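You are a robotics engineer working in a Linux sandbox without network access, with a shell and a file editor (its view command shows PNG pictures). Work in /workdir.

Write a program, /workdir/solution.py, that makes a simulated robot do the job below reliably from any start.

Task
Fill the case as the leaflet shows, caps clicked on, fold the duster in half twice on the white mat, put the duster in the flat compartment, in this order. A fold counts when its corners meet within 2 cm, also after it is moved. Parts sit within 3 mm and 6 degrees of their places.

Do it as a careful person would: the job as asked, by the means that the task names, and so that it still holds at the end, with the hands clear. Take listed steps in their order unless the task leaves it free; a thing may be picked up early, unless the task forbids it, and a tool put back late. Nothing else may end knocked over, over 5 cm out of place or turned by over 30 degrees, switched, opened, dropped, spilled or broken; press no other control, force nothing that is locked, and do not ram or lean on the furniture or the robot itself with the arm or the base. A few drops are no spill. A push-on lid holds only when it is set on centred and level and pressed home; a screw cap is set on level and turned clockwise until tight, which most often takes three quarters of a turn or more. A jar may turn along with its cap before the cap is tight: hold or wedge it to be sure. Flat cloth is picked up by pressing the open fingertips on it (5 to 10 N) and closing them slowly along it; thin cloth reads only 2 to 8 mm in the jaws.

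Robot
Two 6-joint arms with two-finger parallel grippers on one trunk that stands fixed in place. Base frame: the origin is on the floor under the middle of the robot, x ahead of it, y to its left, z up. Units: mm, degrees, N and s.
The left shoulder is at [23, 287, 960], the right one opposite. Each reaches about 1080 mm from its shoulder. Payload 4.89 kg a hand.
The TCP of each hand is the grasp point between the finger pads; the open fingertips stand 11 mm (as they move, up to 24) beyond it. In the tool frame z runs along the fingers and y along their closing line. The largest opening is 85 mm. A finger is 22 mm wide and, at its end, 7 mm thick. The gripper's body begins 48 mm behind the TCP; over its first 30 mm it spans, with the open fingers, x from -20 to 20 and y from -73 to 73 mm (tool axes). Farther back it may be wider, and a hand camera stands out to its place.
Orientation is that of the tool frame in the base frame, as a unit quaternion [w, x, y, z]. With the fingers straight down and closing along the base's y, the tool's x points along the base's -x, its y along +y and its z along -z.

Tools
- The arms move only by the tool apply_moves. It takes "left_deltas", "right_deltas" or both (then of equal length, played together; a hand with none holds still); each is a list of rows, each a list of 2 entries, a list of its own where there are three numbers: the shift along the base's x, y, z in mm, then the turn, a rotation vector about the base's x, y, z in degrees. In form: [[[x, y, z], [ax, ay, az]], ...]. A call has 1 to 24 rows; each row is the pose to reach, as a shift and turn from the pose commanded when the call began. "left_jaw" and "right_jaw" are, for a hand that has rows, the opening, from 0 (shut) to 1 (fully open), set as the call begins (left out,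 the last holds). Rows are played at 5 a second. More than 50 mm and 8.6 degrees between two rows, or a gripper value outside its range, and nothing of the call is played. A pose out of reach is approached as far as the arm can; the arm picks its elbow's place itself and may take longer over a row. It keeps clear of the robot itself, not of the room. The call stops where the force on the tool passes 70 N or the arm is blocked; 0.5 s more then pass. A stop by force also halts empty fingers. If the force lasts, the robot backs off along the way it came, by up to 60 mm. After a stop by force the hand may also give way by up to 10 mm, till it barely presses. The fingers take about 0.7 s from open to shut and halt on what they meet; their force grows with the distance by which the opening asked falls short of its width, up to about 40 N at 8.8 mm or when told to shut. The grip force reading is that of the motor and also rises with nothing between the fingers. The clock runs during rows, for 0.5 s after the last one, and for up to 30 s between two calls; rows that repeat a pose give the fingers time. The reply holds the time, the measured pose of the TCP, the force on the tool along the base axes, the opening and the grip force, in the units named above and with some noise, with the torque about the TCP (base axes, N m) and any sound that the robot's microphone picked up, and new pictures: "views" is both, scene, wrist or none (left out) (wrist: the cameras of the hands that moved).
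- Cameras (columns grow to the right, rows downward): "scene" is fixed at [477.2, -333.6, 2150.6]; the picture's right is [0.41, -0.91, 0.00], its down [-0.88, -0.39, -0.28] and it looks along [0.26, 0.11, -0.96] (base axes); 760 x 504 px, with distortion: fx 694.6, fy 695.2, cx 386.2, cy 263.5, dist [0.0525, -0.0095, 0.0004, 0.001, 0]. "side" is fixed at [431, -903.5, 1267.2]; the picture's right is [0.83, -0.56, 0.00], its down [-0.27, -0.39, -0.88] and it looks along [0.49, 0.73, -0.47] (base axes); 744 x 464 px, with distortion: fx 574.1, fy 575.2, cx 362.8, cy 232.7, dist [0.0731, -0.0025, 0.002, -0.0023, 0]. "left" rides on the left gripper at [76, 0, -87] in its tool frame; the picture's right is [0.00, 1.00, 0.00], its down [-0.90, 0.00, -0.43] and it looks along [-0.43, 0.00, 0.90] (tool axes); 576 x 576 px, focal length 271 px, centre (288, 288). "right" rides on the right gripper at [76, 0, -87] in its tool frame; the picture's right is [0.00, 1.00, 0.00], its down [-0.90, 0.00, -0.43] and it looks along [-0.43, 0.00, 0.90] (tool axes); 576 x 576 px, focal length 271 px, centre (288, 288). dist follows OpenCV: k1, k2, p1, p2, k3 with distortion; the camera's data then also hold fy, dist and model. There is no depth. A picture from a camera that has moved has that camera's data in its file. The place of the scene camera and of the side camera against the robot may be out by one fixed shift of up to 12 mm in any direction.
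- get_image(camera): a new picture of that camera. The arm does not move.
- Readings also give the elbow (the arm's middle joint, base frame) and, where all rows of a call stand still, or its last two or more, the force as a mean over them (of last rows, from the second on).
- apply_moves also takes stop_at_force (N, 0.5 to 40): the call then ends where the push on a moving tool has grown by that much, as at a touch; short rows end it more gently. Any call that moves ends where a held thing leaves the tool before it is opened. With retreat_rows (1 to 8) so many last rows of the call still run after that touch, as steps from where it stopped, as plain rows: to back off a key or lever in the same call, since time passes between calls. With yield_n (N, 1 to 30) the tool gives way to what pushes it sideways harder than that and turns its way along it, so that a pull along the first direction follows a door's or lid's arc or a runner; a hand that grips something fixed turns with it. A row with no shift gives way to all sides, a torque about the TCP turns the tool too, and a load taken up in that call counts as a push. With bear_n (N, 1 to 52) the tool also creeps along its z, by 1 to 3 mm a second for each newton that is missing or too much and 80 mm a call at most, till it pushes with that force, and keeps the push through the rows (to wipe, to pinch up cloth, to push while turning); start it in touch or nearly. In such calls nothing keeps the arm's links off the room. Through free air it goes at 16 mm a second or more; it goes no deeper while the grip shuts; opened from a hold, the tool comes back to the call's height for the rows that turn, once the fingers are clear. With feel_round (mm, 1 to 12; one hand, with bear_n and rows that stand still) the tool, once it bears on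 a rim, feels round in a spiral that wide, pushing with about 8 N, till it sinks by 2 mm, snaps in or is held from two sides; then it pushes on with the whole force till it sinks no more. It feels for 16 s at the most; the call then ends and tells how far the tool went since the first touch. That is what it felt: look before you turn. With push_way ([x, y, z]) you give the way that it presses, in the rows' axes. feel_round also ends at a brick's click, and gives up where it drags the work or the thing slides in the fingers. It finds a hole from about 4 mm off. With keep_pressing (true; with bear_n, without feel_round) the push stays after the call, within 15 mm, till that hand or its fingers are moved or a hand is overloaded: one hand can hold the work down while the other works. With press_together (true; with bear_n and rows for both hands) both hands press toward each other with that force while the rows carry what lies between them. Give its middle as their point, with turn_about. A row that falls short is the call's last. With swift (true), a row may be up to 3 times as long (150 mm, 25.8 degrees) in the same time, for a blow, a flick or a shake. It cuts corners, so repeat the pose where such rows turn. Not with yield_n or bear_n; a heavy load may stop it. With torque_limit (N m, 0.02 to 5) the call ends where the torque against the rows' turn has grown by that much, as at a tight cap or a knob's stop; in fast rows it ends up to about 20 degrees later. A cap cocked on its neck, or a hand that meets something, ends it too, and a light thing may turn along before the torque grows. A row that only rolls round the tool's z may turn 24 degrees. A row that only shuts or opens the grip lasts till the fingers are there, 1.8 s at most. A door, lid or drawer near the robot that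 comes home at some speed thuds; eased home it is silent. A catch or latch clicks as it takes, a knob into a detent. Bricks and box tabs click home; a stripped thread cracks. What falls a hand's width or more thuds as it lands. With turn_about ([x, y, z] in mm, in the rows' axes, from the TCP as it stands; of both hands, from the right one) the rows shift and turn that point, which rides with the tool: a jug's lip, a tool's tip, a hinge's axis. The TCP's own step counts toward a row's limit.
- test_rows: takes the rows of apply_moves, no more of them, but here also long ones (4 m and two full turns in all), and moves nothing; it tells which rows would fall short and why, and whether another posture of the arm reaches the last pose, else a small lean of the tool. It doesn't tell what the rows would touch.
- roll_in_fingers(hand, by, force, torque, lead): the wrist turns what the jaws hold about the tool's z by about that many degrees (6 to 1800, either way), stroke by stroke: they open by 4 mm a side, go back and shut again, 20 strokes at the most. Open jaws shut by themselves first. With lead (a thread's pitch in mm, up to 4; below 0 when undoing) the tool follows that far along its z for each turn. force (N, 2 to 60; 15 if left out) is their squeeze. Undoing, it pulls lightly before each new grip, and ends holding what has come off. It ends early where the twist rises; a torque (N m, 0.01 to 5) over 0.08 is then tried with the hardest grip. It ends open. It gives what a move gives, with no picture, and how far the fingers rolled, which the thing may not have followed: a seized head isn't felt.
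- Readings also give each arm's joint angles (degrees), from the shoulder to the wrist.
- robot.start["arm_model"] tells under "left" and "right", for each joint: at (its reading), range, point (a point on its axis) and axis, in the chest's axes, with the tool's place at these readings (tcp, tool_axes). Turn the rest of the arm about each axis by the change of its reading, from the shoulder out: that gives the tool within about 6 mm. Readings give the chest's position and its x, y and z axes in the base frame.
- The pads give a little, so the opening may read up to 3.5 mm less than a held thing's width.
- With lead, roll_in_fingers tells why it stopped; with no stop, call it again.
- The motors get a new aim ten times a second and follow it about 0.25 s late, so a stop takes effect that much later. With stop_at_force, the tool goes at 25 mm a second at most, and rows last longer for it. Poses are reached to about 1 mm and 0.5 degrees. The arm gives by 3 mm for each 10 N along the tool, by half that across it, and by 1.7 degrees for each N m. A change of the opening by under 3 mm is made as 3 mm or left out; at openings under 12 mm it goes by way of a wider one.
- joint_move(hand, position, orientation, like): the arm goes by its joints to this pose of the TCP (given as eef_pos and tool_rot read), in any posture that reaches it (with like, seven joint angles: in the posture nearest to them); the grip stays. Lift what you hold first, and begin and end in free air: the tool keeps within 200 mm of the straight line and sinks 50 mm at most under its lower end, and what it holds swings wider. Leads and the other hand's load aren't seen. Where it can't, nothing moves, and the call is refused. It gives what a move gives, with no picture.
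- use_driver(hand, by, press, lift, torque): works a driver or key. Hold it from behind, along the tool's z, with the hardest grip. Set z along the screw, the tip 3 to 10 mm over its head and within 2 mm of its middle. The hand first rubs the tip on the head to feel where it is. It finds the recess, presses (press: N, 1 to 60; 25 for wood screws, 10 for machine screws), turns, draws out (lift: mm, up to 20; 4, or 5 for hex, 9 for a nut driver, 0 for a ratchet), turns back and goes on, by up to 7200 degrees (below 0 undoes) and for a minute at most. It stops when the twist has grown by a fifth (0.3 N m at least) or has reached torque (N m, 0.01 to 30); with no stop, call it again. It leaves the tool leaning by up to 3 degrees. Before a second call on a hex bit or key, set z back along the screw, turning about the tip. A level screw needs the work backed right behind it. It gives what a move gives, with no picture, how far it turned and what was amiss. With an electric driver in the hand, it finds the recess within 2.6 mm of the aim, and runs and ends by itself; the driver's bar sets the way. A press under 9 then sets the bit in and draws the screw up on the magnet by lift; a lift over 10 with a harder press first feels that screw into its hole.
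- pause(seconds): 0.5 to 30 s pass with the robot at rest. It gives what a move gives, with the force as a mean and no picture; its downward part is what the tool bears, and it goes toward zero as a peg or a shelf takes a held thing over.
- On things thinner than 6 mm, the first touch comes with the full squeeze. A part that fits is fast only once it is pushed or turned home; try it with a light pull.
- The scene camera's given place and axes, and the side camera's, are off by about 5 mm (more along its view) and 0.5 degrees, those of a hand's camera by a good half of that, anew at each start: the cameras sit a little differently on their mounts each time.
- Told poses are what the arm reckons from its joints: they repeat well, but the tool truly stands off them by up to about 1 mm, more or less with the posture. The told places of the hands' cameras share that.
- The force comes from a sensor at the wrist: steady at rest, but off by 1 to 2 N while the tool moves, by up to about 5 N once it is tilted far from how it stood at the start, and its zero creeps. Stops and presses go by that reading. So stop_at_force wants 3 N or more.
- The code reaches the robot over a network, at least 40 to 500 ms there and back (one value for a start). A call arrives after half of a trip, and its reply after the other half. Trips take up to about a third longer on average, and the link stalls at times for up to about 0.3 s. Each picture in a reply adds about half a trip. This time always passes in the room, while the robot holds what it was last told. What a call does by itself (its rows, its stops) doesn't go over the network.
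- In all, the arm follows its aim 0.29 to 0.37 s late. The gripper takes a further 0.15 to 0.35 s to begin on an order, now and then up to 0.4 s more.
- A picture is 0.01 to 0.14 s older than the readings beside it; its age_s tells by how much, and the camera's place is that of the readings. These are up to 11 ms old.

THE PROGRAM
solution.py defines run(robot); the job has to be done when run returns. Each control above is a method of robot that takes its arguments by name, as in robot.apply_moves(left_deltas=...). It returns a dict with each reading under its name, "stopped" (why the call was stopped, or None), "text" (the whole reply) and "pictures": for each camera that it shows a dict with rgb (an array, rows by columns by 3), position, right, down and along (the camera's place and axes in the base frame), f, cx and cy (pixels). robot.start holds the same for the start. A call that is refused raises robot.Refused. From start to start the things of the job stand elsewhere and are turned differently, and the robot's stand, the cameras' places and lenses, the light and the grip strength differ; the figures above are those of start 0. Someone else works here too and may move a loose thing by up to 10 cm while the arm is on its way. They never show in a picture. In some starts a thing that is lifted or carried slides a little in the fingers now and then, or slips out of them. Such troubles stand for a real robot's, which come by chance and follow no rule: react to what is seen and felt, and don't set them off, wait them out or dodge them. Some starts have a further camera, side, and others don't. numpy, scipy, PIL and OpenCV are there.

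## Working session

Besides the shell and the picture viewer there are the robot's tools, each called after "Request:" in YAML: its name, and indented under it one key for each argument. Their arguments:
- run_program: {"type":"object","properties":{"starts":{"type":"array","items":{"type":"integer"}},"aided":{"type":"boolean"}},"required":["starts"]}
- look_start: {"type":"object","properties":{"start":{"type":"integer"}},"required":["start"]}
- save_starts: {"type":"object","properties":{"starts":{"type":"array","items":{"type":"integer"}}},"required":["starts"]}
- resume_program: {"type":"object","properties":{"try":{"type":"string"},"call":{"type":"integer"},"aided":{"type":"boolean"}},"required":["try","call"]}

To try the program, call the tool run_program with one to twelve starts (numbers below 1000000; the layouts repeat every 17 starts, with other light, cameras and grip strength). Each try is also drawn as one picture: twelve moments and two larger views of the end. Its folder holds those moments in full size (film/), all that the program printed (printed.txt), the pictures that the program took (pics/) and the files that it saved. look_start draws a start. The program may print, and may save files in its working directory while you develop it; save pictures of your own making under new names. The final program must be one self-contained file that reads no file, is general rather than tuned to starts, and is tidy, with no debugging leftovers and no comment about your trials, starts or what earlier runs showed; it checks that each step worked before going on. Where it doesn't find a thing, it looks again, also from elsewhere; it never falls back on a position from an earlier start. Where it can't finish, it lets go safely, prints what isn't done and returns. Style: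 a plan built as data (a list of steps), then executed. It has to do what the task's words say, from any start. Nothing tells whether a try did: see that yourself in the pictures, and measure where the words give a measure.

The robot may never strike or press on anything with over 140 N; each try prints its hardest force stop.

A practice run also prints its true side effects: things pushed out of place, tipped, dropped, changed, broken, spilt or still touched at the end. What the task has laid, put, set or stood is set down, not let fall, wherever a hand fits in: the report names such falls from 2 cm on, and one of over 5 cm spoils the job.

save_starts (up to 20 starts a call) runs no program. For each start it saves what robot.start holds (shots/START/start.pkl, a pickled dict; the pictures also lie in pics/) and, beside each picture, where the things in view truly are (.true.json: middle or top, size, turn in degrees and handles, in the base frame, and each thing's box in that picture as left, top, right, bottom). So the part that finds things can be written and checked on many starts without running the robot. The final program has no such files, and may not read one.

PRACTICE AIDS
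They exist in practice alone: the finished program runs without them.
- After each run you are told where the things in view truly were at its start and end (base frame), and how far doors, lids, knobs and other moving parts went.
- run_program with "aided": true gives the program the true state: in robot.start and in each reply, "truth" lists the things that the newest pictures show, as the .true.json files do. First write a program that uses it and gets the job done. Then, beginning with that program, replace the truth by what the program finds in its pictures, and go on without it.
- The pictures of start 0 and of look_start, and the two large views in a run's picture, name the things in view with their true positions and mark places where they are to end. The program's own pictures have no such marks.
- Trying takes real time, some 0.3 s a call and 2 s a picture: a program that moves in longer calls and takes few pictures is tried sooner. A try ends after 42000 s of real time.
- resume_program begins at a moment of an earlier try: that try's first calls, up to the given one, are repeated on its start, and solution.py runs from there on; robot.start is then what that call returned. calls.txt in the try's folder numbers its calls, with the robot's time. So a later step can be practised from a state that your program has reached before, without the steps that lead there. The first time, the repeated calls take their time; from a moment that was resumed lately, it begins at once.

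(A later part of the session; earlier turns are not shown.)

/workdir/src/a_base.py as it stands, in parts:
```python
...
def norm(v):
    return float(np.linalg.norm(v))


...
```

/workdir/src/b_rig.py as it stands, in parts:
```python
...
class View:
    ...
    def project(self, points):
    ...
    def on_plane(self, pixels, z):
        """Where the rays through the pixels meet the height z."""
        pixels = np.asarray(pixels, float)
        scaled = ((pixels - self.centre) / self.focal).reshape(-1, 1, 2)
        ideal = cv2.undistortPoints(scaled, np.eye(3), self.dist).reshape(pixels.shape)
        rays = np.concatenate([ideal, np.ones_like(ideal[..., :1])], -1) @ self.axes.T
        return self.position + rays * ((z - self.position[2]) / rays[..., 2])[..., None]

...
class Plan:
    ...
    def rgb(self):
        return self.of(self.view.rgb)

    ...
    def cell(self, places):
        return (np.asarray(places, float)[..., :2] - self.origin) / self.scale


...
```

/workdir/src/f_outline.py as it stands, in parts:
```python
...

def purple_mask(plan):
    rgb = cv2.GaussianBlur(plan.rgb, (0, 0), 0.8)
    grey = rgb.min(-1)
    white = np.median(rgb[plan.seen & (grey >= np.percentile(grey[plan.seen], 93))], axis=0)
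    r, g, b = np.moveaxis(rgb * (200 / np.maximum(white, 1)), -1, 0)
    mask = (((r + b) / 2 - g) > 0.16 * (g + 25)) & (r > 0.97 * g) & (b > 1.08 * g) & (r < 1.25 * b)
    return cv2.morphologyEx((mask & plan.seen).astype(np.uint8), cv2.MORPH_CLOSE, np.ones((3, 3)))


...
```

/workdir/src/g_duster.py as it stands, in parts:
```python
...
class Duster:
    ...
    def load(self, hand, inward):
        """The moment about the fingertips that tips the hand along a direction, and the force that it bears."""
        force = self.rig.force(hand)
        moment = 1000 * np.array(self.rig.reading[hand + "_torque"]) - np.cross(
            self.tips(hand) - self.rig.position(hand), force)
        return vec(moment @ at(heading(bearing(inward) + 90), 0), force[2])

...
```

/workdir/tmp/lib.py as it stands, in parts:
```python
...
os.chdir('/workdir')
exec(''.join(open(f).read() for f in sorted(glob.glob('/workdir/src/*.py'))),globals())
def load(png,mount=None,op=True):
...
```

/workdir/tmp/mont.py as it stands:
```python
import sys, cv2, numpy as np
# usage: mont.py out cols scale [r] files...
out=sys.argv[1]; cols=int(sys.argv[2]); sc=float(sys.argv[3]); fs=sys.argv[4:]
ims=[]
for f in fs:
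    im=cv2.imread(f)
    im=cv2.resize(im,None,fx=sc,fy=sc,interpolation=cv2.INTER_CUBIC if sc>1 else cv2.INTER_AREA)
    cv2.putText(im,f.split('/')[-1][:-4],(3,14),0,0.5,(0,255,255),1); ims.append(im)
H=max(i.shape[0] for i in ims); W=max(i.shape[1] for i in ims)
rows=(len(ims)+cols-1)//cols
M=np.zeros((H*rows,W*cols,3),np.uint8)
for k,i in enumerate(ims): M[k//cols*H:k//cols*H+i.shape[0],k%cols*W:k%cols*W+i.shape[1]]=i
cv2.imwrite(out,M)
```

View /workdir/start0/pics/000_scene.png

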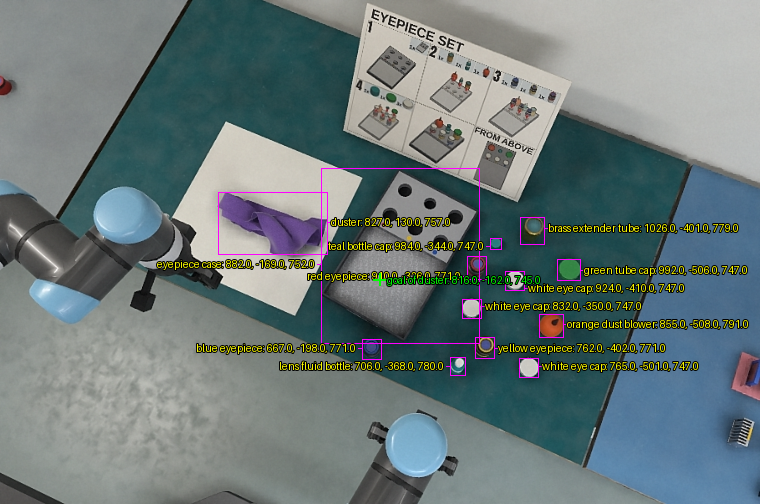

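```bash
cd /workdir && for d in runs/031_start14 runs/031_start9 runs/031_start2 runs/030_start3; do echo == $d; grep -n -A1 "OUTLINE" $d/log.txt | grep -B1 -E "sides \[2[56][0-9], 2[567][0-9]|TRUE d \[" | cut -c1-230 | tail -12; done; python3 - <<'E'
import json,glob
for s in range(17):
    t=json.load(open(glob.glob(f'/workdir/shots/{s}/pics/*scene.true.json')[0]))
    t=t if isinstance(t,list) else t.get('things',t)
    g=lambda n:[x for x in t if x['name']==n]
    c,m=g('eyepiece case'),g('white mat')
    if c and m: print(s,m[0]['top'][:2],[round(a-b) for a,b in zip(c[0]['centre'][:2],m[0]['top'][:2])],round(c[0]['yaw']+90,1))
print(g('duster')); print(m)
E
```

```text
== runs/031_start14
95:OUTLINE o069 cover 0.487 whole True tips [788, 136]*0:0.20 [803, 418]*2:0.57 [676, 420]:0.42 [679, 151]:0.10 
96-  QUAD sides [130, 282, 133, 269] gaps [1, 17, 5, 2] TRUE d [16, 39, 235, 248, 273, 285] [[-18,-2,12],[-12,35,1],[-4,1,7],[2,-12,1]]
--
116:OUTLINE o084 cover 0.266 whole True tips [815, 275]:0.54 [803, 419]*2:0.70 [676, 420]:0.42 [675, 279]:0.08 
117-  QUAD sides [138, 147, 129, 146] gaps [8, 1, 3, 2] TRUE d [16, 30, 35, 46, 49, 56] [[-29,-10,3],[-18,-53,15],[-1,0,8],[6,-13,1]]
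--
135:OUTLINE o098 cover 0.261 whole True tips [774, -53]:0.70 [765, 97]*2:0.13 [637, 95]:0.09 [635, -44]:0.35 
136-  QUAD sides [132, 150, 131, 139] gaps [3, 1, 5, 2] TRUE d [18, 28, 30, 45, 54, 64] [[-24,-24,7],[-19,-67,18],[-2,-5,13],[4,-20,4]]
== runs/031_start9
164:OUTLINE o118 cover 0.945 whole True tips [837, 47]*1:0.80 [850, 316]*2:0.15 [570, 58]*0:0.20 
165-  QUAD sides [252, 270, 261, 264] gaps [1, 7, 4, 1] TRUE d  [[-16,4,12],[-7,4,9],[-6,-3,12],[-4,-9,17]]
--
224:OUTLINE o159 cover 0.476 whole True tips [755, 58]*0:0.50 [748, 328]*2:0.28 [624, 323]:0.34 [624, 57]:0.79 
225-  QUAD sides [127, 271, 133, 264] gaps [1, 8, 11, 2] TRUE d [9, 14, 257, 260, 267, 270] [[-2,-1,1],[-11,9,6],[-11,-2,8],[-5,-5,2]]
--
247:OUTLINE o175 cover 0.255 whole True tips [628, 351]:0.32 [635, 216]:0.29 
248-  QUAD sides [138, 149, 129, 135] gaps [2, 12, 1, 4] TRUE d [18, 18, 21, 22, 27, 32] [[-5,-9,26],[-11,-25,20],[-2,-29,1],[-13,-15,1]]
--
266:OUTLINE o189 cover 0.251 whole True tips [767, -23]*3:0.10 [643, -165]:0.57 
267-  QUAD sides [135, 145, 137, 127] gaps [2, 10, 6, 3] TRUE d [23, 24, 26, 32, 35, 41] [[-6,-13,23],[-17,-36,18],[2,-37,4],[0,-2,4]]
== runs/031_start2
--
83:OUTLINE o060 cover 0.474 whole True tips [832, 95]:0.16 [604, 368]*2:0.13 [589, 100]*3:0.06 
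84-  QUAD sides [247, 51, 312, 272] gaps [4, 2, 1, 6] TRUE d [24, 242, 243, 245, 267, 332] [[-1,24,25],[4,28,8],[19,-2,1],[3,4,12]]
--
208:OUTLINE o142 cover 0.391 whole True tips [798, 80]*2:0.00 
209-  QUAD sides [99, 347, 195, 227] gaps [36, 6, 1, 6] TRUE d [31, 152, 168, 230, 245, 349] [[-6,-30,39],[-8,-65,9],[21,24,5],[-38,-66,1]]
--
214:OUTLINE o146 cover 0.355 whole True tips [790, 431]*0:0.06 [795, 81]*2:0.00 
215-  QUAD sides [92, 336, 220, 184] gaps [22, 10, 18, 26] TRUE d [31, 152, 168, 237, 249, 360] [[3,-11,5],[-7,-26,9],[11,16,5],[-37,-27,1]]
--
286:OUTLINE o196 cover 0.859 whole True tips [857, 115]*2:0.27 [825, 370]*1:0.35 [584, 366]*0:0.01 [606, 103]:0.50 
287-  QUAD sides [257, 264, 231, 249] gaps [4, 5, 9, 4] TRUE d  [[-9,18,2],[-5,-5,8],[3,2,4],[7,15,1]]
== runs/030_start3
72:OUTLINE o052 cover 0.418 whole True tips [560, 157]:0.11 [262, -64]*0:0.87 
73-  QUAD sides [127, 330, 102, 347] gaps [13, 54, 27, 6] TRUE d [38, 138, 145, 218, 234, 363] [[-15,55,-1],[129,17,1],[-1,-23,24],[141,-19,1]]
--
78:OUTLINE o056 cover 0.404 whole True tips [563, 169]*2:0.21 [264, -60]*0:0.88 
79-  QUAD sides [125, 283, 146, 364] gaps [13, 55, 12, 22] TRUE d [39, 138, 146, 226, 242, 371] [[-18,53,-1],[128,18,1],[-12,-23,21],[-115,-68,1]]
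0 [840.0, 150.0] [42, -319] -6.0
1 [690.0, 300.0] [-11, -310] 2.0
2 [740.0, 250.0] [24, -296] -3.0
3 [440.0, 50.0] [-1, -305] -1.0
4 [690.0, 300.0] [-7, -294] -1.0
5 [690.0, 300.0] [16, -292] -1.0
6 [540.0, 150.0] [34, -301] 0.0
7 [690.0, 300.0] [19, -302] -3.0
8 [790.0, 300.0] [-12, -308] -8.0
9 [740.0, 200.0] [38, -307] 0.0
10 [740.0, 150.0] [45, -312] 0.0
11 [790.0, 300.0] [-20, -291] 1.0
12 [740.0, 200.0] [22, -302] 5.0
13 [690.0, 300.0] [2, -305] -7.0
14 [790.0, 300.0] [-20, -298] -3.0
15 [790.0, 200.0] [-15, -300] -2.0
16 [690.0, 200.0] [-12, -305] 1.0
[{'name': 'duster', 'centre': [696.0, 190.0, 759.0], 'corners': [[788.0, 99.0, 743.0], [703.0, 281.0, 766.0], [663.0, 284.0, 775.0], [678.0, 84.0, 750.0]], 'top_z': 803.0, 'own_corners': [[664.0, 265.0, 743.0], [729.0, 209.0, 743.0], [788.0, 99.0, 743.0], [662.0, 152.0, 743.0]], 'lies_open': 0.24, 'box': [337, 342, 435, 451]}]
[{'name': 'white mat', 'top': [690.0, 200.0, 742.0], 'size': [336.0, 336.0], 'yaw': -90.0}]
```

```bash
cd /workdir && cat tmp/show.py tmp/sum.py tmp/fake_cloth.py; sed -n '/halve/,$p' runs/031_start9/log.txt | head -24 | cut -c1-260
```

```text
import sys,re,glob,os,cv2,numpy as np
N=int(os.environ.get('N',1)); PAT=os.environ.get('PAT','.'); fs=[]
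for r in sys.argv[1:]:
  for d in sorted(glob.glob('/workdir/runs/%s*'%r)):
    print('==',d.split('/')[-1]); last=None
    for l in open(d+'/log.txt'):
        l=l.rstrip()
        if l.startswith('#'):
            l=re.sub(r' r=\d+| F\[[-0-9 ]+\]' if not os.environ.get('F') else r' r=\d+','',l); l=re.sub(r'(\d{3})\.\d?',r'\1',l); l=re.sub(r'run1/?','',l); l=re.sub(r' +',' ',l)
            m=re.search(r'\[\[.*\]\]',l)
            if m:
                if m.group()==last: l=l.replace(last,'"')
                last=m.group()
        if re.search(PAT,l): print(l[:220])
    if N: fs+=sorted(glob.glob(d+'/pics/*_%s.png'%os.environ.get('CAM','left')))[-N:]
if fs:
    ims=[cv2.resize(cv2.imread(f)[20:400,60:516],None,fx=1.0,fy=1.0,interpolation=cv2.INTER_CUBIC) for f in fs]
    while len(ims)>3 and len(ims)%3: ims.append(ims[0]*0)
    cv2.imwrite('/workdir/tmp/m.png',np.vstack([np.hstack(ims[i:i+3]) for i in range(0,len(ims),3)]))
import sys,re,glob,os,subprocess
fs=[]
for r in sys.argv[1:]:
  for d in sorted(glob.glob('/workdir/runs/%s*'%r)):
    print('==',d.split('/')[-1]); out=''; big=False
    for l in open(d+'/log.txt'):
        l=l.rstrip()
        if l.startswith('OUTLINE'):
            w=l.split(); big=float(w[3])>0.85 or folded if 'folded' in dir() else float(w[3])>0.85; out+=' [%s %.2f]'%(w[1],float(w[3]))
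        elif 'QUAD' in l and big: out+=re.sub(r', ',',',l.replace('  QUAD sides','').replace('TRUE d ',''))
        elif l.startswith('====='):
            n=l.split()[1]
            if n in('open_by_edge','open_by_corner','halve','quarter','stow','unfold'): out+='\n'+n; folded=n in('halve','quarter','stow')
            elif n=='lay_flat': out+=' flat'
            elif n=='drape' and l.endswith(' 1]'): out+=' widen'
            elif n!='drape': out+=' '+n
        elif '>> scoop' in l:
            m=re.search(r"\((\w+), '(\w)\w+', ([\d.]+)",l); out+=' %s%s%s'%(m[2].upper(),m[3],'' if m[1]=='True' else '!')
        elif '>> pinch' in l: out+=' '+l.split('pinch')[1]
        elif 'TROUB' in l or l.startswith('NOTE'): out+='\n'+l
        elif l.startswith('#') and ('STOP' in l and not re.search(r'hand\): force$',l) or 'would' in l or 'short' in l): out+=' <<%s %s>>'%(l.split()[0],l[l.find('STOP'):][:90])
    print(out); folded=False
    fs+=sorted(glob.glob(d+'/o*.png'))[-int(os.environ.get('N',99)):]
if os.environ.get('N')!='0': subprocess.run(['python3','/workdir/tmp/mont.py','/workdir/tmp/m.png',os.environ.get('C','7'),os.environ.get('S','0.4')]+fs)
import sys; sys.path.insert(0,'/workdir/tmp')
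from fake import *
os.makedirs('/tmp/fk',exist_ok=True); os.chdir('/tmp/fk'); os.system('rm -f /tmp/fk/*')
G={}; exec(compile(open('/workdir/solution.py').read(),'solution.py','exec'),G)
P0=G['Plan']; seq=sys.argv[2:]
class PP(P0):
    def __init__(s,*a,**k):
        f=seq.pop(0) if len(seq)>1 else seq[0]; d=pickle.load(open('/workdir/runs/'+f+'.pkl','rb'))
        s._rgb=d['rgb'].astype(np.float32); s.seen=d['seen']; s.origin=d['origin']; s.scale=d['scale']
    rgb=property(lambda s:s._rgb)
G['Plan']=PP
G['Bench'].locate_case=lambda s:None; G['Duster'].locate_mat=lambda s:None
G['Duster'].neighbour=lambda s:G['Tip'](0,s.tips('left')[:2]-250*G['heading'](45+SG*20),G['heading'](45+SG*65),90,[50,50],50,0)
SG=int(os.environ.get('SG',1))
G['run'](Fake(int(sys.argv[1])))
===== halve []
#148 t=335 r=1842 halve get_image [[855,49,743],[588,63,744],[594,325,746],[845,305,743]] 0.97 z752 
OUTLINE o148 cover 0.984 whole True tips [856, 53]*0:0.22 [594, 323]*2:0.18 
  QUAD sides [270, 268, 270, 264] gaps [8, 6, 14, 4] TRUE d  [[1,1,1],[4,4,2],[3,2,4],[-16,-12,1]]
#149 t=342 r=1855 halve/pinch  l[725.4 300.2 804.4] F[0 0 0] g44.0/0 r[719.8  73.8 804.4] F[0 0 0] g44.4/0 [[855,49,743],[588,63,744],[594,325,746],[845,305,743]] 0.97 z752 
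#150 t=343 r=1860 halve/pinch  l[725.  299.7 766.3] F[-1  0  2] g44.0/0 r[720.4  73.9 766.3] F[ 0 -1  1] g44.4/0 [[855,49,743],[588,63,744],[594,325,746],[845,305,743]] 0.97 z752 
#151 t=345 r=1874 pinch/bear  l[725.5 299.4 765.6] F[-3 -1  8] g44.8/2 r[719.9  73.6 765.1] F[-1 -1  9] g44.8/0 [[855,49,743],[588,63,744],[594,324,746],[845,305,743]] 0.97 z752 
#152 t=347 r=1893 pinch/bear  l[725.3 300.1 768.1] F[-5  0 13] g1.9/14 r[720.4  73.5 767.4] F[ 3 -1 11] g1.9/11 [[843,49,743],[607,60,744],[611,326,745],[830,307,743]] 0.89 z762 
  >> pinch (True, [1.9, 1.9])
#153 t=349 r=1915 halve/carry  l[725.3 300.  887.9] F[ 0  0 -1] g1.9/14 r[719.2  72.9 888.2] F[ 0 -1  0] g1.9/10 [[727,54,743],[693,59,750],[708,322,748],[732,306,754]] 0.19 z877 
#154 t=351 r=1934 halve/carry  l[788.4 303.  893.8] F[0 0 0] g1.9/14 r[787.9  78.4 893.5] F[0 0 0] g1.9/10 [[786,58,749],[784,63,752],[780,325,752],[788,312,763]] 0.10 z883 
#155 t=354 r=1963 halve/carry  l[634.2 303.2 772.2] F[0 0 0] g1.9/14 r[634.9  78.2 772.4] F[0 0 1] g1.9/11 [[755,55,743],[746,65,748],[748,325,750],[755,322,745]] 0.47 z761 
#156 t=356 r=1985 halve/let_go  l[634.4 303.2 772.3] F[0 0 0] g24.1/0 r[634.9  78.2 772.1] F[-1  0  0] g24.1/0 [[755,55,743],[746,65,748],[749,325,750],[755,322,744]] 0.49 z758 
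#157 t=357 r=1994 halve/let_go  l[634.7 302.5 832.6] F[0 0 0] g24.1/0 r[634.8  78.1 832.3] F[-1 -1  0] g24.1/0 [[755,55,743],[746,65,748],[749,325,750],[755,322,744]] 0.49 z758 
===== quarter []
#158 t=363 r=2005 quarter/look  l[720.5 190.9 992.8] F[ 0  0 -1] g85.1/0 r[ 300.4 -679.6 1080.2] F[-1  0  0] g85.1/0 [[755,55,743],[746,65,748],[749,325,750],[755,322,744]] 0.49 z758 
#159 t=363 r=2007 quarter/look get_image [[755,55,743],[746,65,748],[749,325,750],[755,322,744]] 0.49 z758 
OUTLINE o159 cover 0.476 whole True tips [755, 58]*0:0.50 [748, 328]*2:0.28 [624, 323]:0.34 [624, 57]:0.79 
  QUAD sides [127, 271, 133, 264] gaps [1, 8, 11, 2] TRUE d [9, 14, 257, 260, 267, 270] [[-2,-1,1],[-11,9,6],[-11,-2,8],[-5,-5,2]]
#160 t=366 r=2013 quarter/scoop  l[706.7  70.3 804.3] F[0 0 0] g44.4/0 [[755,55,743],[746,65,748],[749,325,750],[755,322,744]] 0.49 z758 
#161 t=368 r=2021 quarter/scoop  l[706.8  70.3 769.5] F[0 0 0] g44.4/0 [[755,55,743],[746,65,748],[749,325,750],[755,322,744]] 0.49 z758 
  load [34.8  0.3]
#162 t=370 r=2037 scoop/bear  l[706.9  69.7 765.3] F[-4  1 14] g45.1/3 [[755,55,743],[746,65,748],[749,325,750],[755,322,744]] 0.49 z758 
  load [-142.3   14.1]
```

```bash
cd /workdir && grep -n -E "OUTLINE|QUAD|=====" runs/031_start14/log.txt | cut -c1-200 | head -20; sed -n '/lay_flat/,/quarter \[/p' runs/031_start14/log.txt | cut -c1-230 | head -40; grep -E "^#12[3-6] |o12[3-6]" -A1 runs/030_start3/log.txt | cut -c1-200 | tail -8; cat tmp/fake.py
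```

```text
26:OUTLINE o022 cover 0.193 whole True tips [888, 179]*2:0.54 [769, 377]:0.14 [769, 248]*3:0.33
27:===== open_by_corner []
49:OUTLINE o037 cover 0.395 whole True tips [792, 192]*1:0.32 [663, 189]*0:0.00 
50:  QUAD sides [154, 332, 61, 347] gaps [33, 40, 27, 1] TRUE d  [[-70,26,1],[54,35,5],[7,-7,14],[-37,91,9]]
62:===== lay_flat []
63:===== drape [262.0, 250.0, -1]
76:OUTLINE o057 cover 0.973 whole True tips [914, 152]*0:1.00 [904, 412]*3:1.00 [642, 414]*2:0.02 
77:  QUAD sides [272, 262, 266, 267] gaps [10, 3, 4, 8] TRUE d  [[1,-3,2],[14,10,13],[7,1,2],[3,-1,1]]
78:===== halve []
80:OUTLINE o058 cover 0.973 whole True tips [914, 152]*0:1.00 [904, 412]*3:1.00 [642, 415]*2:0.03 
81:  QUAD sides [272, 262, 266, 267] gaps [10, 3, 4, 8] TRUE d  [[1,-3,2],[13,10,13],[7,1,2],[3,-1,1]]
92:===== quarter []
95:OUTLINE o069 cover 0.487 whole True tips [788, 136]*0:0.20 [803, 418]*2:0.57 [676, 420]:0.42 [679, 151]:0.10 
96:  QUAD sides [130, 282, 133, 269] gaps [1, 17, 5, 2] TRUE d [16, 39, 235, 248, 273, 285] [[-18,-2,12],[-12,35,1],[-4,1,7],[2,-12,1]]
113:===== stow []
116:OUTLINE o084 cover 0.266 whole True tips [815, 275]:0.54 [803, 419]*2:0.70 [676, 420]:0.42 [675, 279]:0.08 
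117:  QUAD sides [138, 147, 129, 146] gaps [8, 1, 3, 2] TRUE d [16, 30, 35, 46, 49, 56] [[-29,-10,3],[-18,-53,15],[-1,0,8],[6,-13,1]]
135:OUTLINE o098 cover 0.261 whole True tips [774, -53]:0.70 [765, 97]*2:0.13 [637, 95]:0.09 [635, -44]:0.35 
136:  QUAD sides [132, 150, 131, 139] gaps [3, 1, 5, 2] TRUE d [18, 28, 30, 45, 54, 64] [[-24,-24,7],[-19,-67,18],[-2,-5,13],[4,-20,4]]
===== lay_flat []
===== drape [262.0, 250.0, -1]
#46 t=88 r=377 drape/carry  l[ 918.6  390.2 1040.9] F[1 0 1] g1.5/13 r[ 903.8  180.1 1022.3] F[ 2  0 -1] g2.0/6 [[958,132,775],[931,180,1013],[922,391,1017],[931,383,755]] 0.13 z1026 
#47 t=90 r=390 drape/carry  l[ 918.3  409.4 1040.4] F[ 0 -2  0] g1.5/13 r[ 903.5  162.3 1028.3] F[ 2  2 -1] g2.0/6 [[952,136,770],[931,163,1016],[921,410,1017],[926,391,755]] 0.10 z1026 STOP 2 (right hand): force
#48 t=94 r=411 drape/carry  l[655.2 405.4 770.2] F[0 0 1] g1.5/13 r[656.1 178.5 769.2] F[0 0 0] g2.0/6 [[919,149,744],[670,170,744],[655,406,746],[908,413,743]] 0.94 z756 
#49 t=95 r=419 open_by_corner/lay_flat  l[655.1 405.1 768. ] F[0 1 2] g1.5/13 r[656.1 178.5 767.9] F[ 0 -1  3] g2.0/5 [[919,149,744],[670,171,743],[655,406,744],[908,413,743]] 0.94 z754 
#50 t=96 r=428 lay_flat/bear  l[651.2 409.6 767.8] F[0 1 1] g11.5/0 r[652.4 174.3 767.7] F[1 1 2] g12.0/1 [[918,150,744],[669,169,743],[654,407,742],[906,414,743]] 0.94 z753 
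#51 t=98 r=436 lay_flat/bear  l[647.1 413.4 767.5] F[1 0 3] g23.5/1 r[647.3 169.6 767. ] F[-1 -1  4] g24.0/0 [[918,150,744],[668,168,743],[655,406,742],[906,414,743]] 0.95 z752 
#52 t=99 r=440 lay_flat/brush  l[647.1 413.4 767.5] F[1 0 2] g23.5/1 r[647.3 169.6 767. ] F[-1 -1  4] g24.0/0 [[918,150,744],[668,168,743],[655,406,742],[906,414,743]] 0.95 z752 
#53 t=101 r=449 brush/carry  l[619.1 442.  768.7] F[-1  1  1] g23.5/0 r[619.9 141.4 768.9] F[0 0 0] g24.0/0 [[918,150,744],[659,160,755],[644,418,744],[906,414,743]] 0.97 z755 
#54 t=102 r=451 spread/let_go  l[619.1 441.8 768.5] F[-1  1  1] g23.5/0 r[619.8 141.6 768.9] F[0 0 0] g24.0/0 [[918,150,744],[659,160,755],[644,418,744],[906,414,743]] 0.97 z755 
#55 t=103 r=453 spread/let_go  l[618.7 441.8 828.7] F[0 1 0] g23.5/0 r[619.4 141.3 828.4] F[ 0  0 -1] g24.0/0 [[918,150,744],[659,160,755],[644,418,744],[906,414,743]] 0.97 z755 
#56 t=109 r=463 spread/look  l[ 825.9  299.6 1042.6] F[0 0 0] g85.2/0 r[ 300.3 -679.9 1080.7] F[0 0 0] g85.2/0 [[918,150,744],[659,160,755],[644,418,744],[906,414,743]] 0.97 z755 
#57 t=109 r=465 spread/look get_image [[918,150,744],[659,160,755],[644,418,744],[906,414,743]] 0.97 z755 
OUTLINE o057 cover 0.973 whole True tips [914, 152]*0:1.00 [904, 412]*3:1.00 [642, 414]*2:0.02 
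  QUAD sides [272, 262, 266, 267] gaps [10, 3, 4, 8] TRUE d  [[1,-3,2],[14,10,13],[7,1,2],[3,-1,1]]
===== halve []
#58 t=109 r=467 halve get_image [[918,150,744],[659,160,755],[644,418,744],[906,414,743]] 0.97 z755 
OUTLINE o058 cover 0.973 whole True tips [914, 152]*0:1.00 [904, 412]*3:1.00 [642, 415]*2:0.03 
  QUAD sides [272, 262, 266, 267] gaps [10, 3, 4, 8] TRUE d  [[1,-3,2],[13,10,13],[7,1,2],[3,-1,1]]
#59 t=115 r=479 halve/pinch  l[771.  396.5 804.7] F[0 0 0] g44.5/0 r[779.8 178.1 806. ] F[0 0 0] g44.5/0 [[918,150,744],[659,160,755],[644,418,744],[906,414,743]] 0.97 z755 
#60 t=116 r=484 halve/pinch  l[771.4 396.5 766.3] F[0 0 1] g44.5/0 r[781.  178.2 767.4] F[0 0 0] g44.5/0 [[918,150,744],[659,160,755],[644,418,744],[906,414,743]] 0.97 z755 
#61 t=118 r=492 pinch/bear  l[771.2 396.3 764.9] F[0 1 8] g44.5/1 r[781.3 178.2 766.5] F[0 0 8] g44.8/1 [[918,150,744],[660,160,755],[644,418,744],[906,414,743]] 0.97 z755 
#62 t=120 r=503 pinch/bear  l[771.6 396.4 767.1] F[-2  1 12] g4.5/4 r[781.9 177.4 768.9] F[ 4  1 10] g7.5/5 [[900,144,743],[680,159,755],[651,417,743],[889,420,743]] 0.88 z756 
  >> pinch (True, [4.5, 7.5])
#63 t=122 r=521 halve/carry  l[770.7 395.8 887.6] F[1 1 0] g2.0/37 r[778.3 175.8 885.8] F[0 0 0] g1.5/37 [[784,143,745],[757,160,763],[752,421,747],[787,410,743]] 0.20 z877 
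#64 t=123 r=536 halve/carry  l[838.9 400.3 894.7] F[ 0 -2  0] g2.0/37 r[833.2 169.8 891.8] F[0 2 0] g1.5/37 [[851,143,751],[830,176,762],[832,421,753],[847,412,749]] 0.09 z884 
#65 t=126 r=558 halve/carry  l[685.8 401.8 771.4] F[ 0 -3  1] g2.0/38 r[686.  173.3 773.3] F[2 3 4] g1.5/37 [[789,136,752],[795,172,743],[803,421,749],[808,407,743]] 0.46 z760 
#66 t=128 r=579 halve/let_go  l[685.9 401.8 771.4] F[0 1 0] g24.0/0 r[686.  173.5 773.8] F[1 0 0] g23.5/0 [[789,135,754],[795,172,743],[802,420,749],[808,407,743]] 0.50 z755 
#67 t=130 r=585 halve/let_go  l[685.2 402.9 831. ] F[1 1 0] g24.0/0 r[684.8 173.  830.7] F[0 0 0] g23.5/0 [[789,135,754],[795,172,743],[802,420,749],[808,407,743]] 0.50 z755 
===== quarter []
#123 t=254 r=1110 brush/carry  l[264.3 197.  768.9] F[0 0 0] g23.6/0 r[ 264.8 -123.   769. ] F[0 0 0] g24.0/0 [[282,175,743],[298,-90,754],[564,-85,753],[553,188,747]] 0.99 z754 
#124 t=255 r=1112 spread/let_go  l[264.3 196.9 768.8] F[0 0 0] g23.6/0 r[ 264.7 -123.   768.9] F[0 1 0] g24.0/0 [[282,175,743],[298,-90,754],[564,-85,753],[553,188,747]] 0.99 z754 
#125 t=256 r=1114 spread/let_go  l[264.3 197.1 828.8] F[0 0 0] g23.6/0 r[ 264.6 -123.6  829.2] F[0 0 0] g24.0/0 [[282,175,743],[298,-90,754],[564,-85,753],[553,188,747]] 0.99 z754 
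TROUBLE the duster could not be spread out
# kinematic stand-in for the robot: checks row limits and catches crashes before a real try
import pickle, json, sys, os, numpy as np
from scipy.spatial.transform import Rotation as Ro
class Fake:
    class Refused(Exception): pass
    def __init__(s,i):
        s.start=pickle.load(open(f'/workdir/shots/{i}/start.pkl','rb')); s.r=dict(s.start)
        s.start['truth']=json.load(open(f'/workdir/shots/{i}/pics/000_scene.true.json'))['things']
    def apply_moves(s,**a):
        r=dict(s.r); r['text']=''; r['stopped']=None
        for h in('left','right'):
            if h+'_deltas' not in a: continue
            D=np.array(a[h+'_deltas']); assert len(D)<=24
            Z=np.concatenate([np.zeros((1,2,3)),D]); k=3 if a.get('swift') else 1
            assert np.linalg.norm(np.diff(Z[:,0],axis=0),axis=1).max()<=50*k
            R=Ro.from_rotvec(Z[:,1],degrees=True); assert np.degrees((R[1:]*R[:-1].inv()).magnitude()).max()<=8.6*k
            r[h+'_eef_pos']=(np.array(r[h+'_eef_pos'])+D[-1,0]).round(1); q=r[h+'_tool_rot']; q=(R[-1]*Ro.from_quat([*q[1:],q[0]])).as_quat(); r[h+'_tool_rot']=[q[3],*q[:3]]
            if h+'_jaw' in a: r[h+'_finger_gap']=max(1.6,85*a[h+'_jaw'])
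            r['t']+=len(D)/5/(1+('left_deltas' in a and 'right_deltas' in a))
        r['t']+=.8; s.r=r; return r
    def get_image(s,camera):
        r=dict(s.r); r['pictures']={camera:s.start['pictures']['scene']}; return r
    def pause(s,seconds): return s.r
if __name__=='__main__':
    os.makedirs('/tmp/fk',exist_ok=True); os.chdir('/tmp/fk'); os.system('rm -f /tmp/fk/*')
    G={}; exec(compile(open('/workdir/solution.py').read(),'solution.py','exec'),G)
    for i in sys.argv[1:]: G['run'](Fake(int(i)))
```

```bash
cd /workdir && python3 - <<'E'
import pickle,cv2,numpy as np,glob
rows=[]
for f in ['031_start14/o057','031_start9/o147','031_start9/o118','031_start2/o196']:
    d=pickle.load(open('runs/%s.pkl'%f,'rb')); rgb=d['rgb'].astype(np.float32); C=d['true']
    im=np.clip(rgb[:,:,::-1]*(230/np.percentile(rgb,97)),0,255); im=(255*(im/255)**0.7).astype(np.uint8)
    row=[]
    for c in C:
        x,y=((c[:2]-d['origin'])/d['scale']).round().astype(int)
        t=cv2.resize(im[y-45:y+45,x-45:x+45],None,fx=3,fy=3,interpolation=cv2.INTER_CUBIC)
        cv2.circle(t,(135,135),3,(0,0,255),1); cv2.putText(t,'z%d'%(c[2]-742),(5,20),0,0.7,(0,255,255),2); row.append(t)
    rows.append(np.hstack(row))
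cv2.imwrite('tmp/m.png',np.vstack(rows))
E
```

```text
(no output)
```

View /workdir/tmp/m.png

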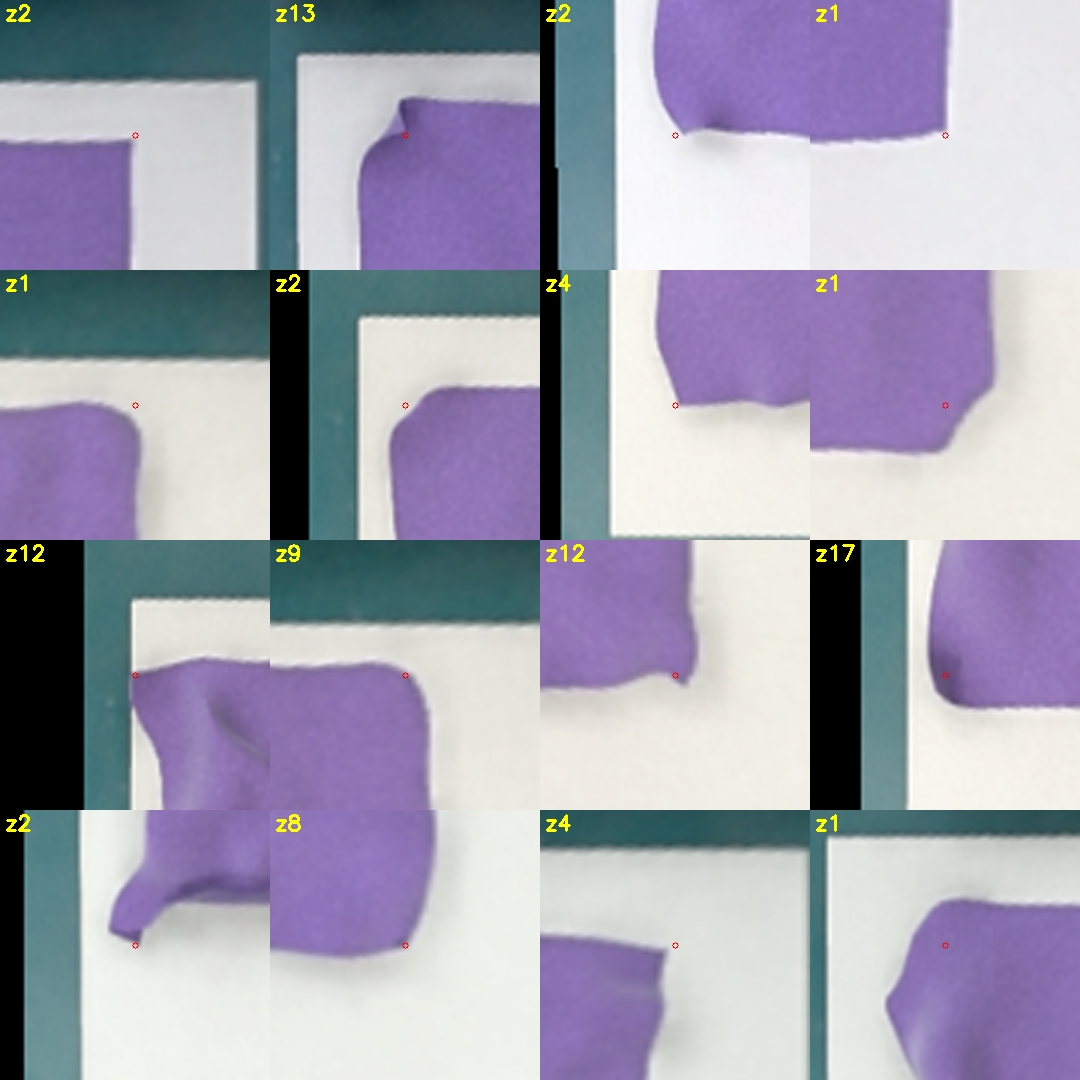

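```bash
cd /workdir && ls runs | tr '\n' ' ' | cut -c1-1500; python3 - <<'E'
import json,glob,numpy as np
for s in range(17):
    t=json.load(open(glob.glob(f'/workdir/shots/{s}/pics/*scene.true.json')[0]))['things']
    d=[x for x in t if x['name']=='duster']; m=[x for x in t if x['name']=='white mat']
    if d and m: print(s,(np.array(d[0]['own_corners'])-m[0]['top']).astype(int).tolist(),d[0]['top_z']-742,d[0]['lies_open'])
E
ls runs/0{27,28,29,30,31}*/o0{0,1,2}*.png | head -40
```

```text
002_start1 003_start1 004_start12 004_start2 004_start4 004_start7 005_start2 005_start4 005_start7 006_start2 007_start14 007_start2 007_start7 008_start0 008_start1 008_start14 009_start17 009_start3 009_start31 010_start3 011_start14 011_start2 011_start7 012_start7 013_start7 014_start7 015_start7 016_start7 017_start7 018_start7 019_start7 020_start7 021_start7 022_start7 023_start7 024_start7 025_start7 026_start7 027_start7 028_start7 029_start7 030_start14 030_start2 030_start3 031_start14 031_start2 031_start9 032_start9 033_start9 034_start9 035_start9 036_start9 037_start9 038_start9 039_start9 040_start9 041_start9 042_start9 043_start9 
0 [[-33, 59, 1], [-22, -19, 1], [50, -141, 1], [-67, -60, 1]] 45.0 0.23
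1 [[-122, 80, 1], [-79, 16, 1], [13, -67, 1], [-105, -32, 1]] 53.0 0.19
2 [[-60, 119, 1], [-44, 44, 0], [32, -86, 1], [25, -56, 1]] 56.0 0.22
3 [[-68, 87, 1], [-15, 11, 1], [31, -99, 5], [-86, -7, 1]] 57.0 0.25
4 [[-49, 93, 1], [1, 47, 7], [50, -94, 1], [-58, -25, 0]] 55.0 0.21
5 [[14, 70, 1], [37, 8, 3], [29, -129, 1], [16, 13, 36]] 53.0 0.19
6 [[-116, 81, 1], [-51, 25, 0], [24, -81, 1], [-67, -36, 22]] 66.0 0.2
7 [[-94, 71, 1], [-67, -2, 0], [-26, -124, 1], [-115, -30, 0]] 61.0 0.2
8 [[-22, 82, 1], [0, 15, 0], [55, -112, 1], [34, 20, 5]] 59.0 0.19
9 [[18, 130, 1], [52, 51, 1], [58, -70, 1], [-21, 29, 0]] 62.0 0.19
10 [[-28, 98, 1], [-22, 23, 0], [-19, -112, 1], [-83, -1, 12]] 53.0 0.2
11 [[-64, 53, 1], [-22, -19, 0], [48, -118, 1], [-59, -61, 17]] 61.0 0.19
12 [[-60, 76, 1], [-9, -1, 1], [90, -76, 1], [-33, -40, 0]] 49.0 0.2
13 [[-50, 108, 1], [-14, 37, 1], [35, -83, 1], [-94, -11, 1]] 59.0 0.22
14 [[-24, 52, 1], [13, -13, 1], [100, -123, 1], [-21, -52, 1]] 56.0 0.21
15 [[-8, 105, 1], [17, 27, 11], [8, -93, 1], [21, -69, 6]] 60.0 0.21
16 [[-26, 65, 1], [39, 9, 1], [98, -101, 1], [-28, -48, 1]] 61.0 0.24
runs/030_start14/o022.png
runs/030_start2/o022.png
runs/030_start3/o022.png
runs/031_start14/o022.png
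runs/031_start2/o022.png
runs/031_start9/o022.pngls: cannot access 'runs/027*/o00*.png': No such file or directory
ls: cannot access 'runs/027*/o01*.png': No such file or directory
ls: cannot access 'runs/027*/o02*.png': No such file or directory
ls: cannot access 'runs/028*/o00*.png': No such file or directory
ls: cannot access 'runs/028*/o01*.png': No such file or directory
ls: cannot access 'runs/028*/o02*.png': No such file or directory
ls: cannot access 'runs/029*/o00*.png': No such file or directory
ls: cannot access 'runs/029*/o01*.png': No such file or directory
ls: cannot access 'runs/029*/o02*.png': No such file or directory
ls: cannot access 'runs/030*/o00*.png': No such file or directory
ls: cannot access 'runs/030*/o01*.png': No such file or directory
ls: cannot access 'runs/031*/o00*.png': No such file or directory
ls: cannot access 'runs/031*/o01*.png': No such file or directory
```

```bash
cd /workdir && cat > tmp/init.py <<'E'
import json,glob,numpy as np,pickle,cv2,sys
G={}; exec(''.join(open(f).read() for f in sorted(glob.glob('/workdir/src/*.py'))),G)
ims=[]
for s in range(17):
    st=pickle.load(open(f'/workdir/shots/{s}/start.pkl','rb'))
    t=json.load(open(glob.glob(f'/workdir/shots/{s}/pics/*scene.true.json')[0]))['things']
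    d=[x for x in t if x['name']=='duster']; m=[x for x in t if x['name']=='white mat']
    if not(d and m): continue
    best=None
    for cam,p in st['pictures'].items():
        v=G['View'](p); pl=G['Plan'](v,np.array(d[0]['centre'],float),150,750,1.0)
        px=np.linalg.norm(pl.pixels[150,160]-pl.pixels[150,140])*np.linalg.norm(pl.pixels[160,150]-pl.pixels[140,150])
        try: cov=G['purple_mask'](pl).sum()
        except Exception: cov=0
        sc=px*(cov>9000)*pl.seen[60:-60,60:-60].mean()**6
        if best is None or sc>best[0]: best=(sc,cam,pl,v)
    _,cam,pl,v=best; rgb=pl.rgb
    im=np.clip(rgb[:,:,::-1]*(230/np.percentile(rgb,97)),0,255); im=(255*(im/255)**0.7).astype(np.uint8).copy()
    for i,c in enumerate(d[0]['own_corners']):
        q=pl.cell(v.on_plane(v.project(np.array(c,float)),750)).round().astype(int); cv2.circle(im,tuple(q.tolist()),3,(0,0,255),1); cv2.putText(im,str(i),tuple((q+4).tolist()),0,0.5,(0,0,255),1)
    cv2.putText(im,'%d %s'%(s,cam),(3,16),0,0.6,(0,200,255),2); ims.append(im)
while len(ims)%6: ims.append(ims[0]*0)
cv2.imwrite('/workdir/tmp/m.png',np.vstack([np.hstack(ims[i:i+6]) for i in range(0,len(ims),6)]))
E
python3 tmp/init.py
```

```text
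(no output)
```

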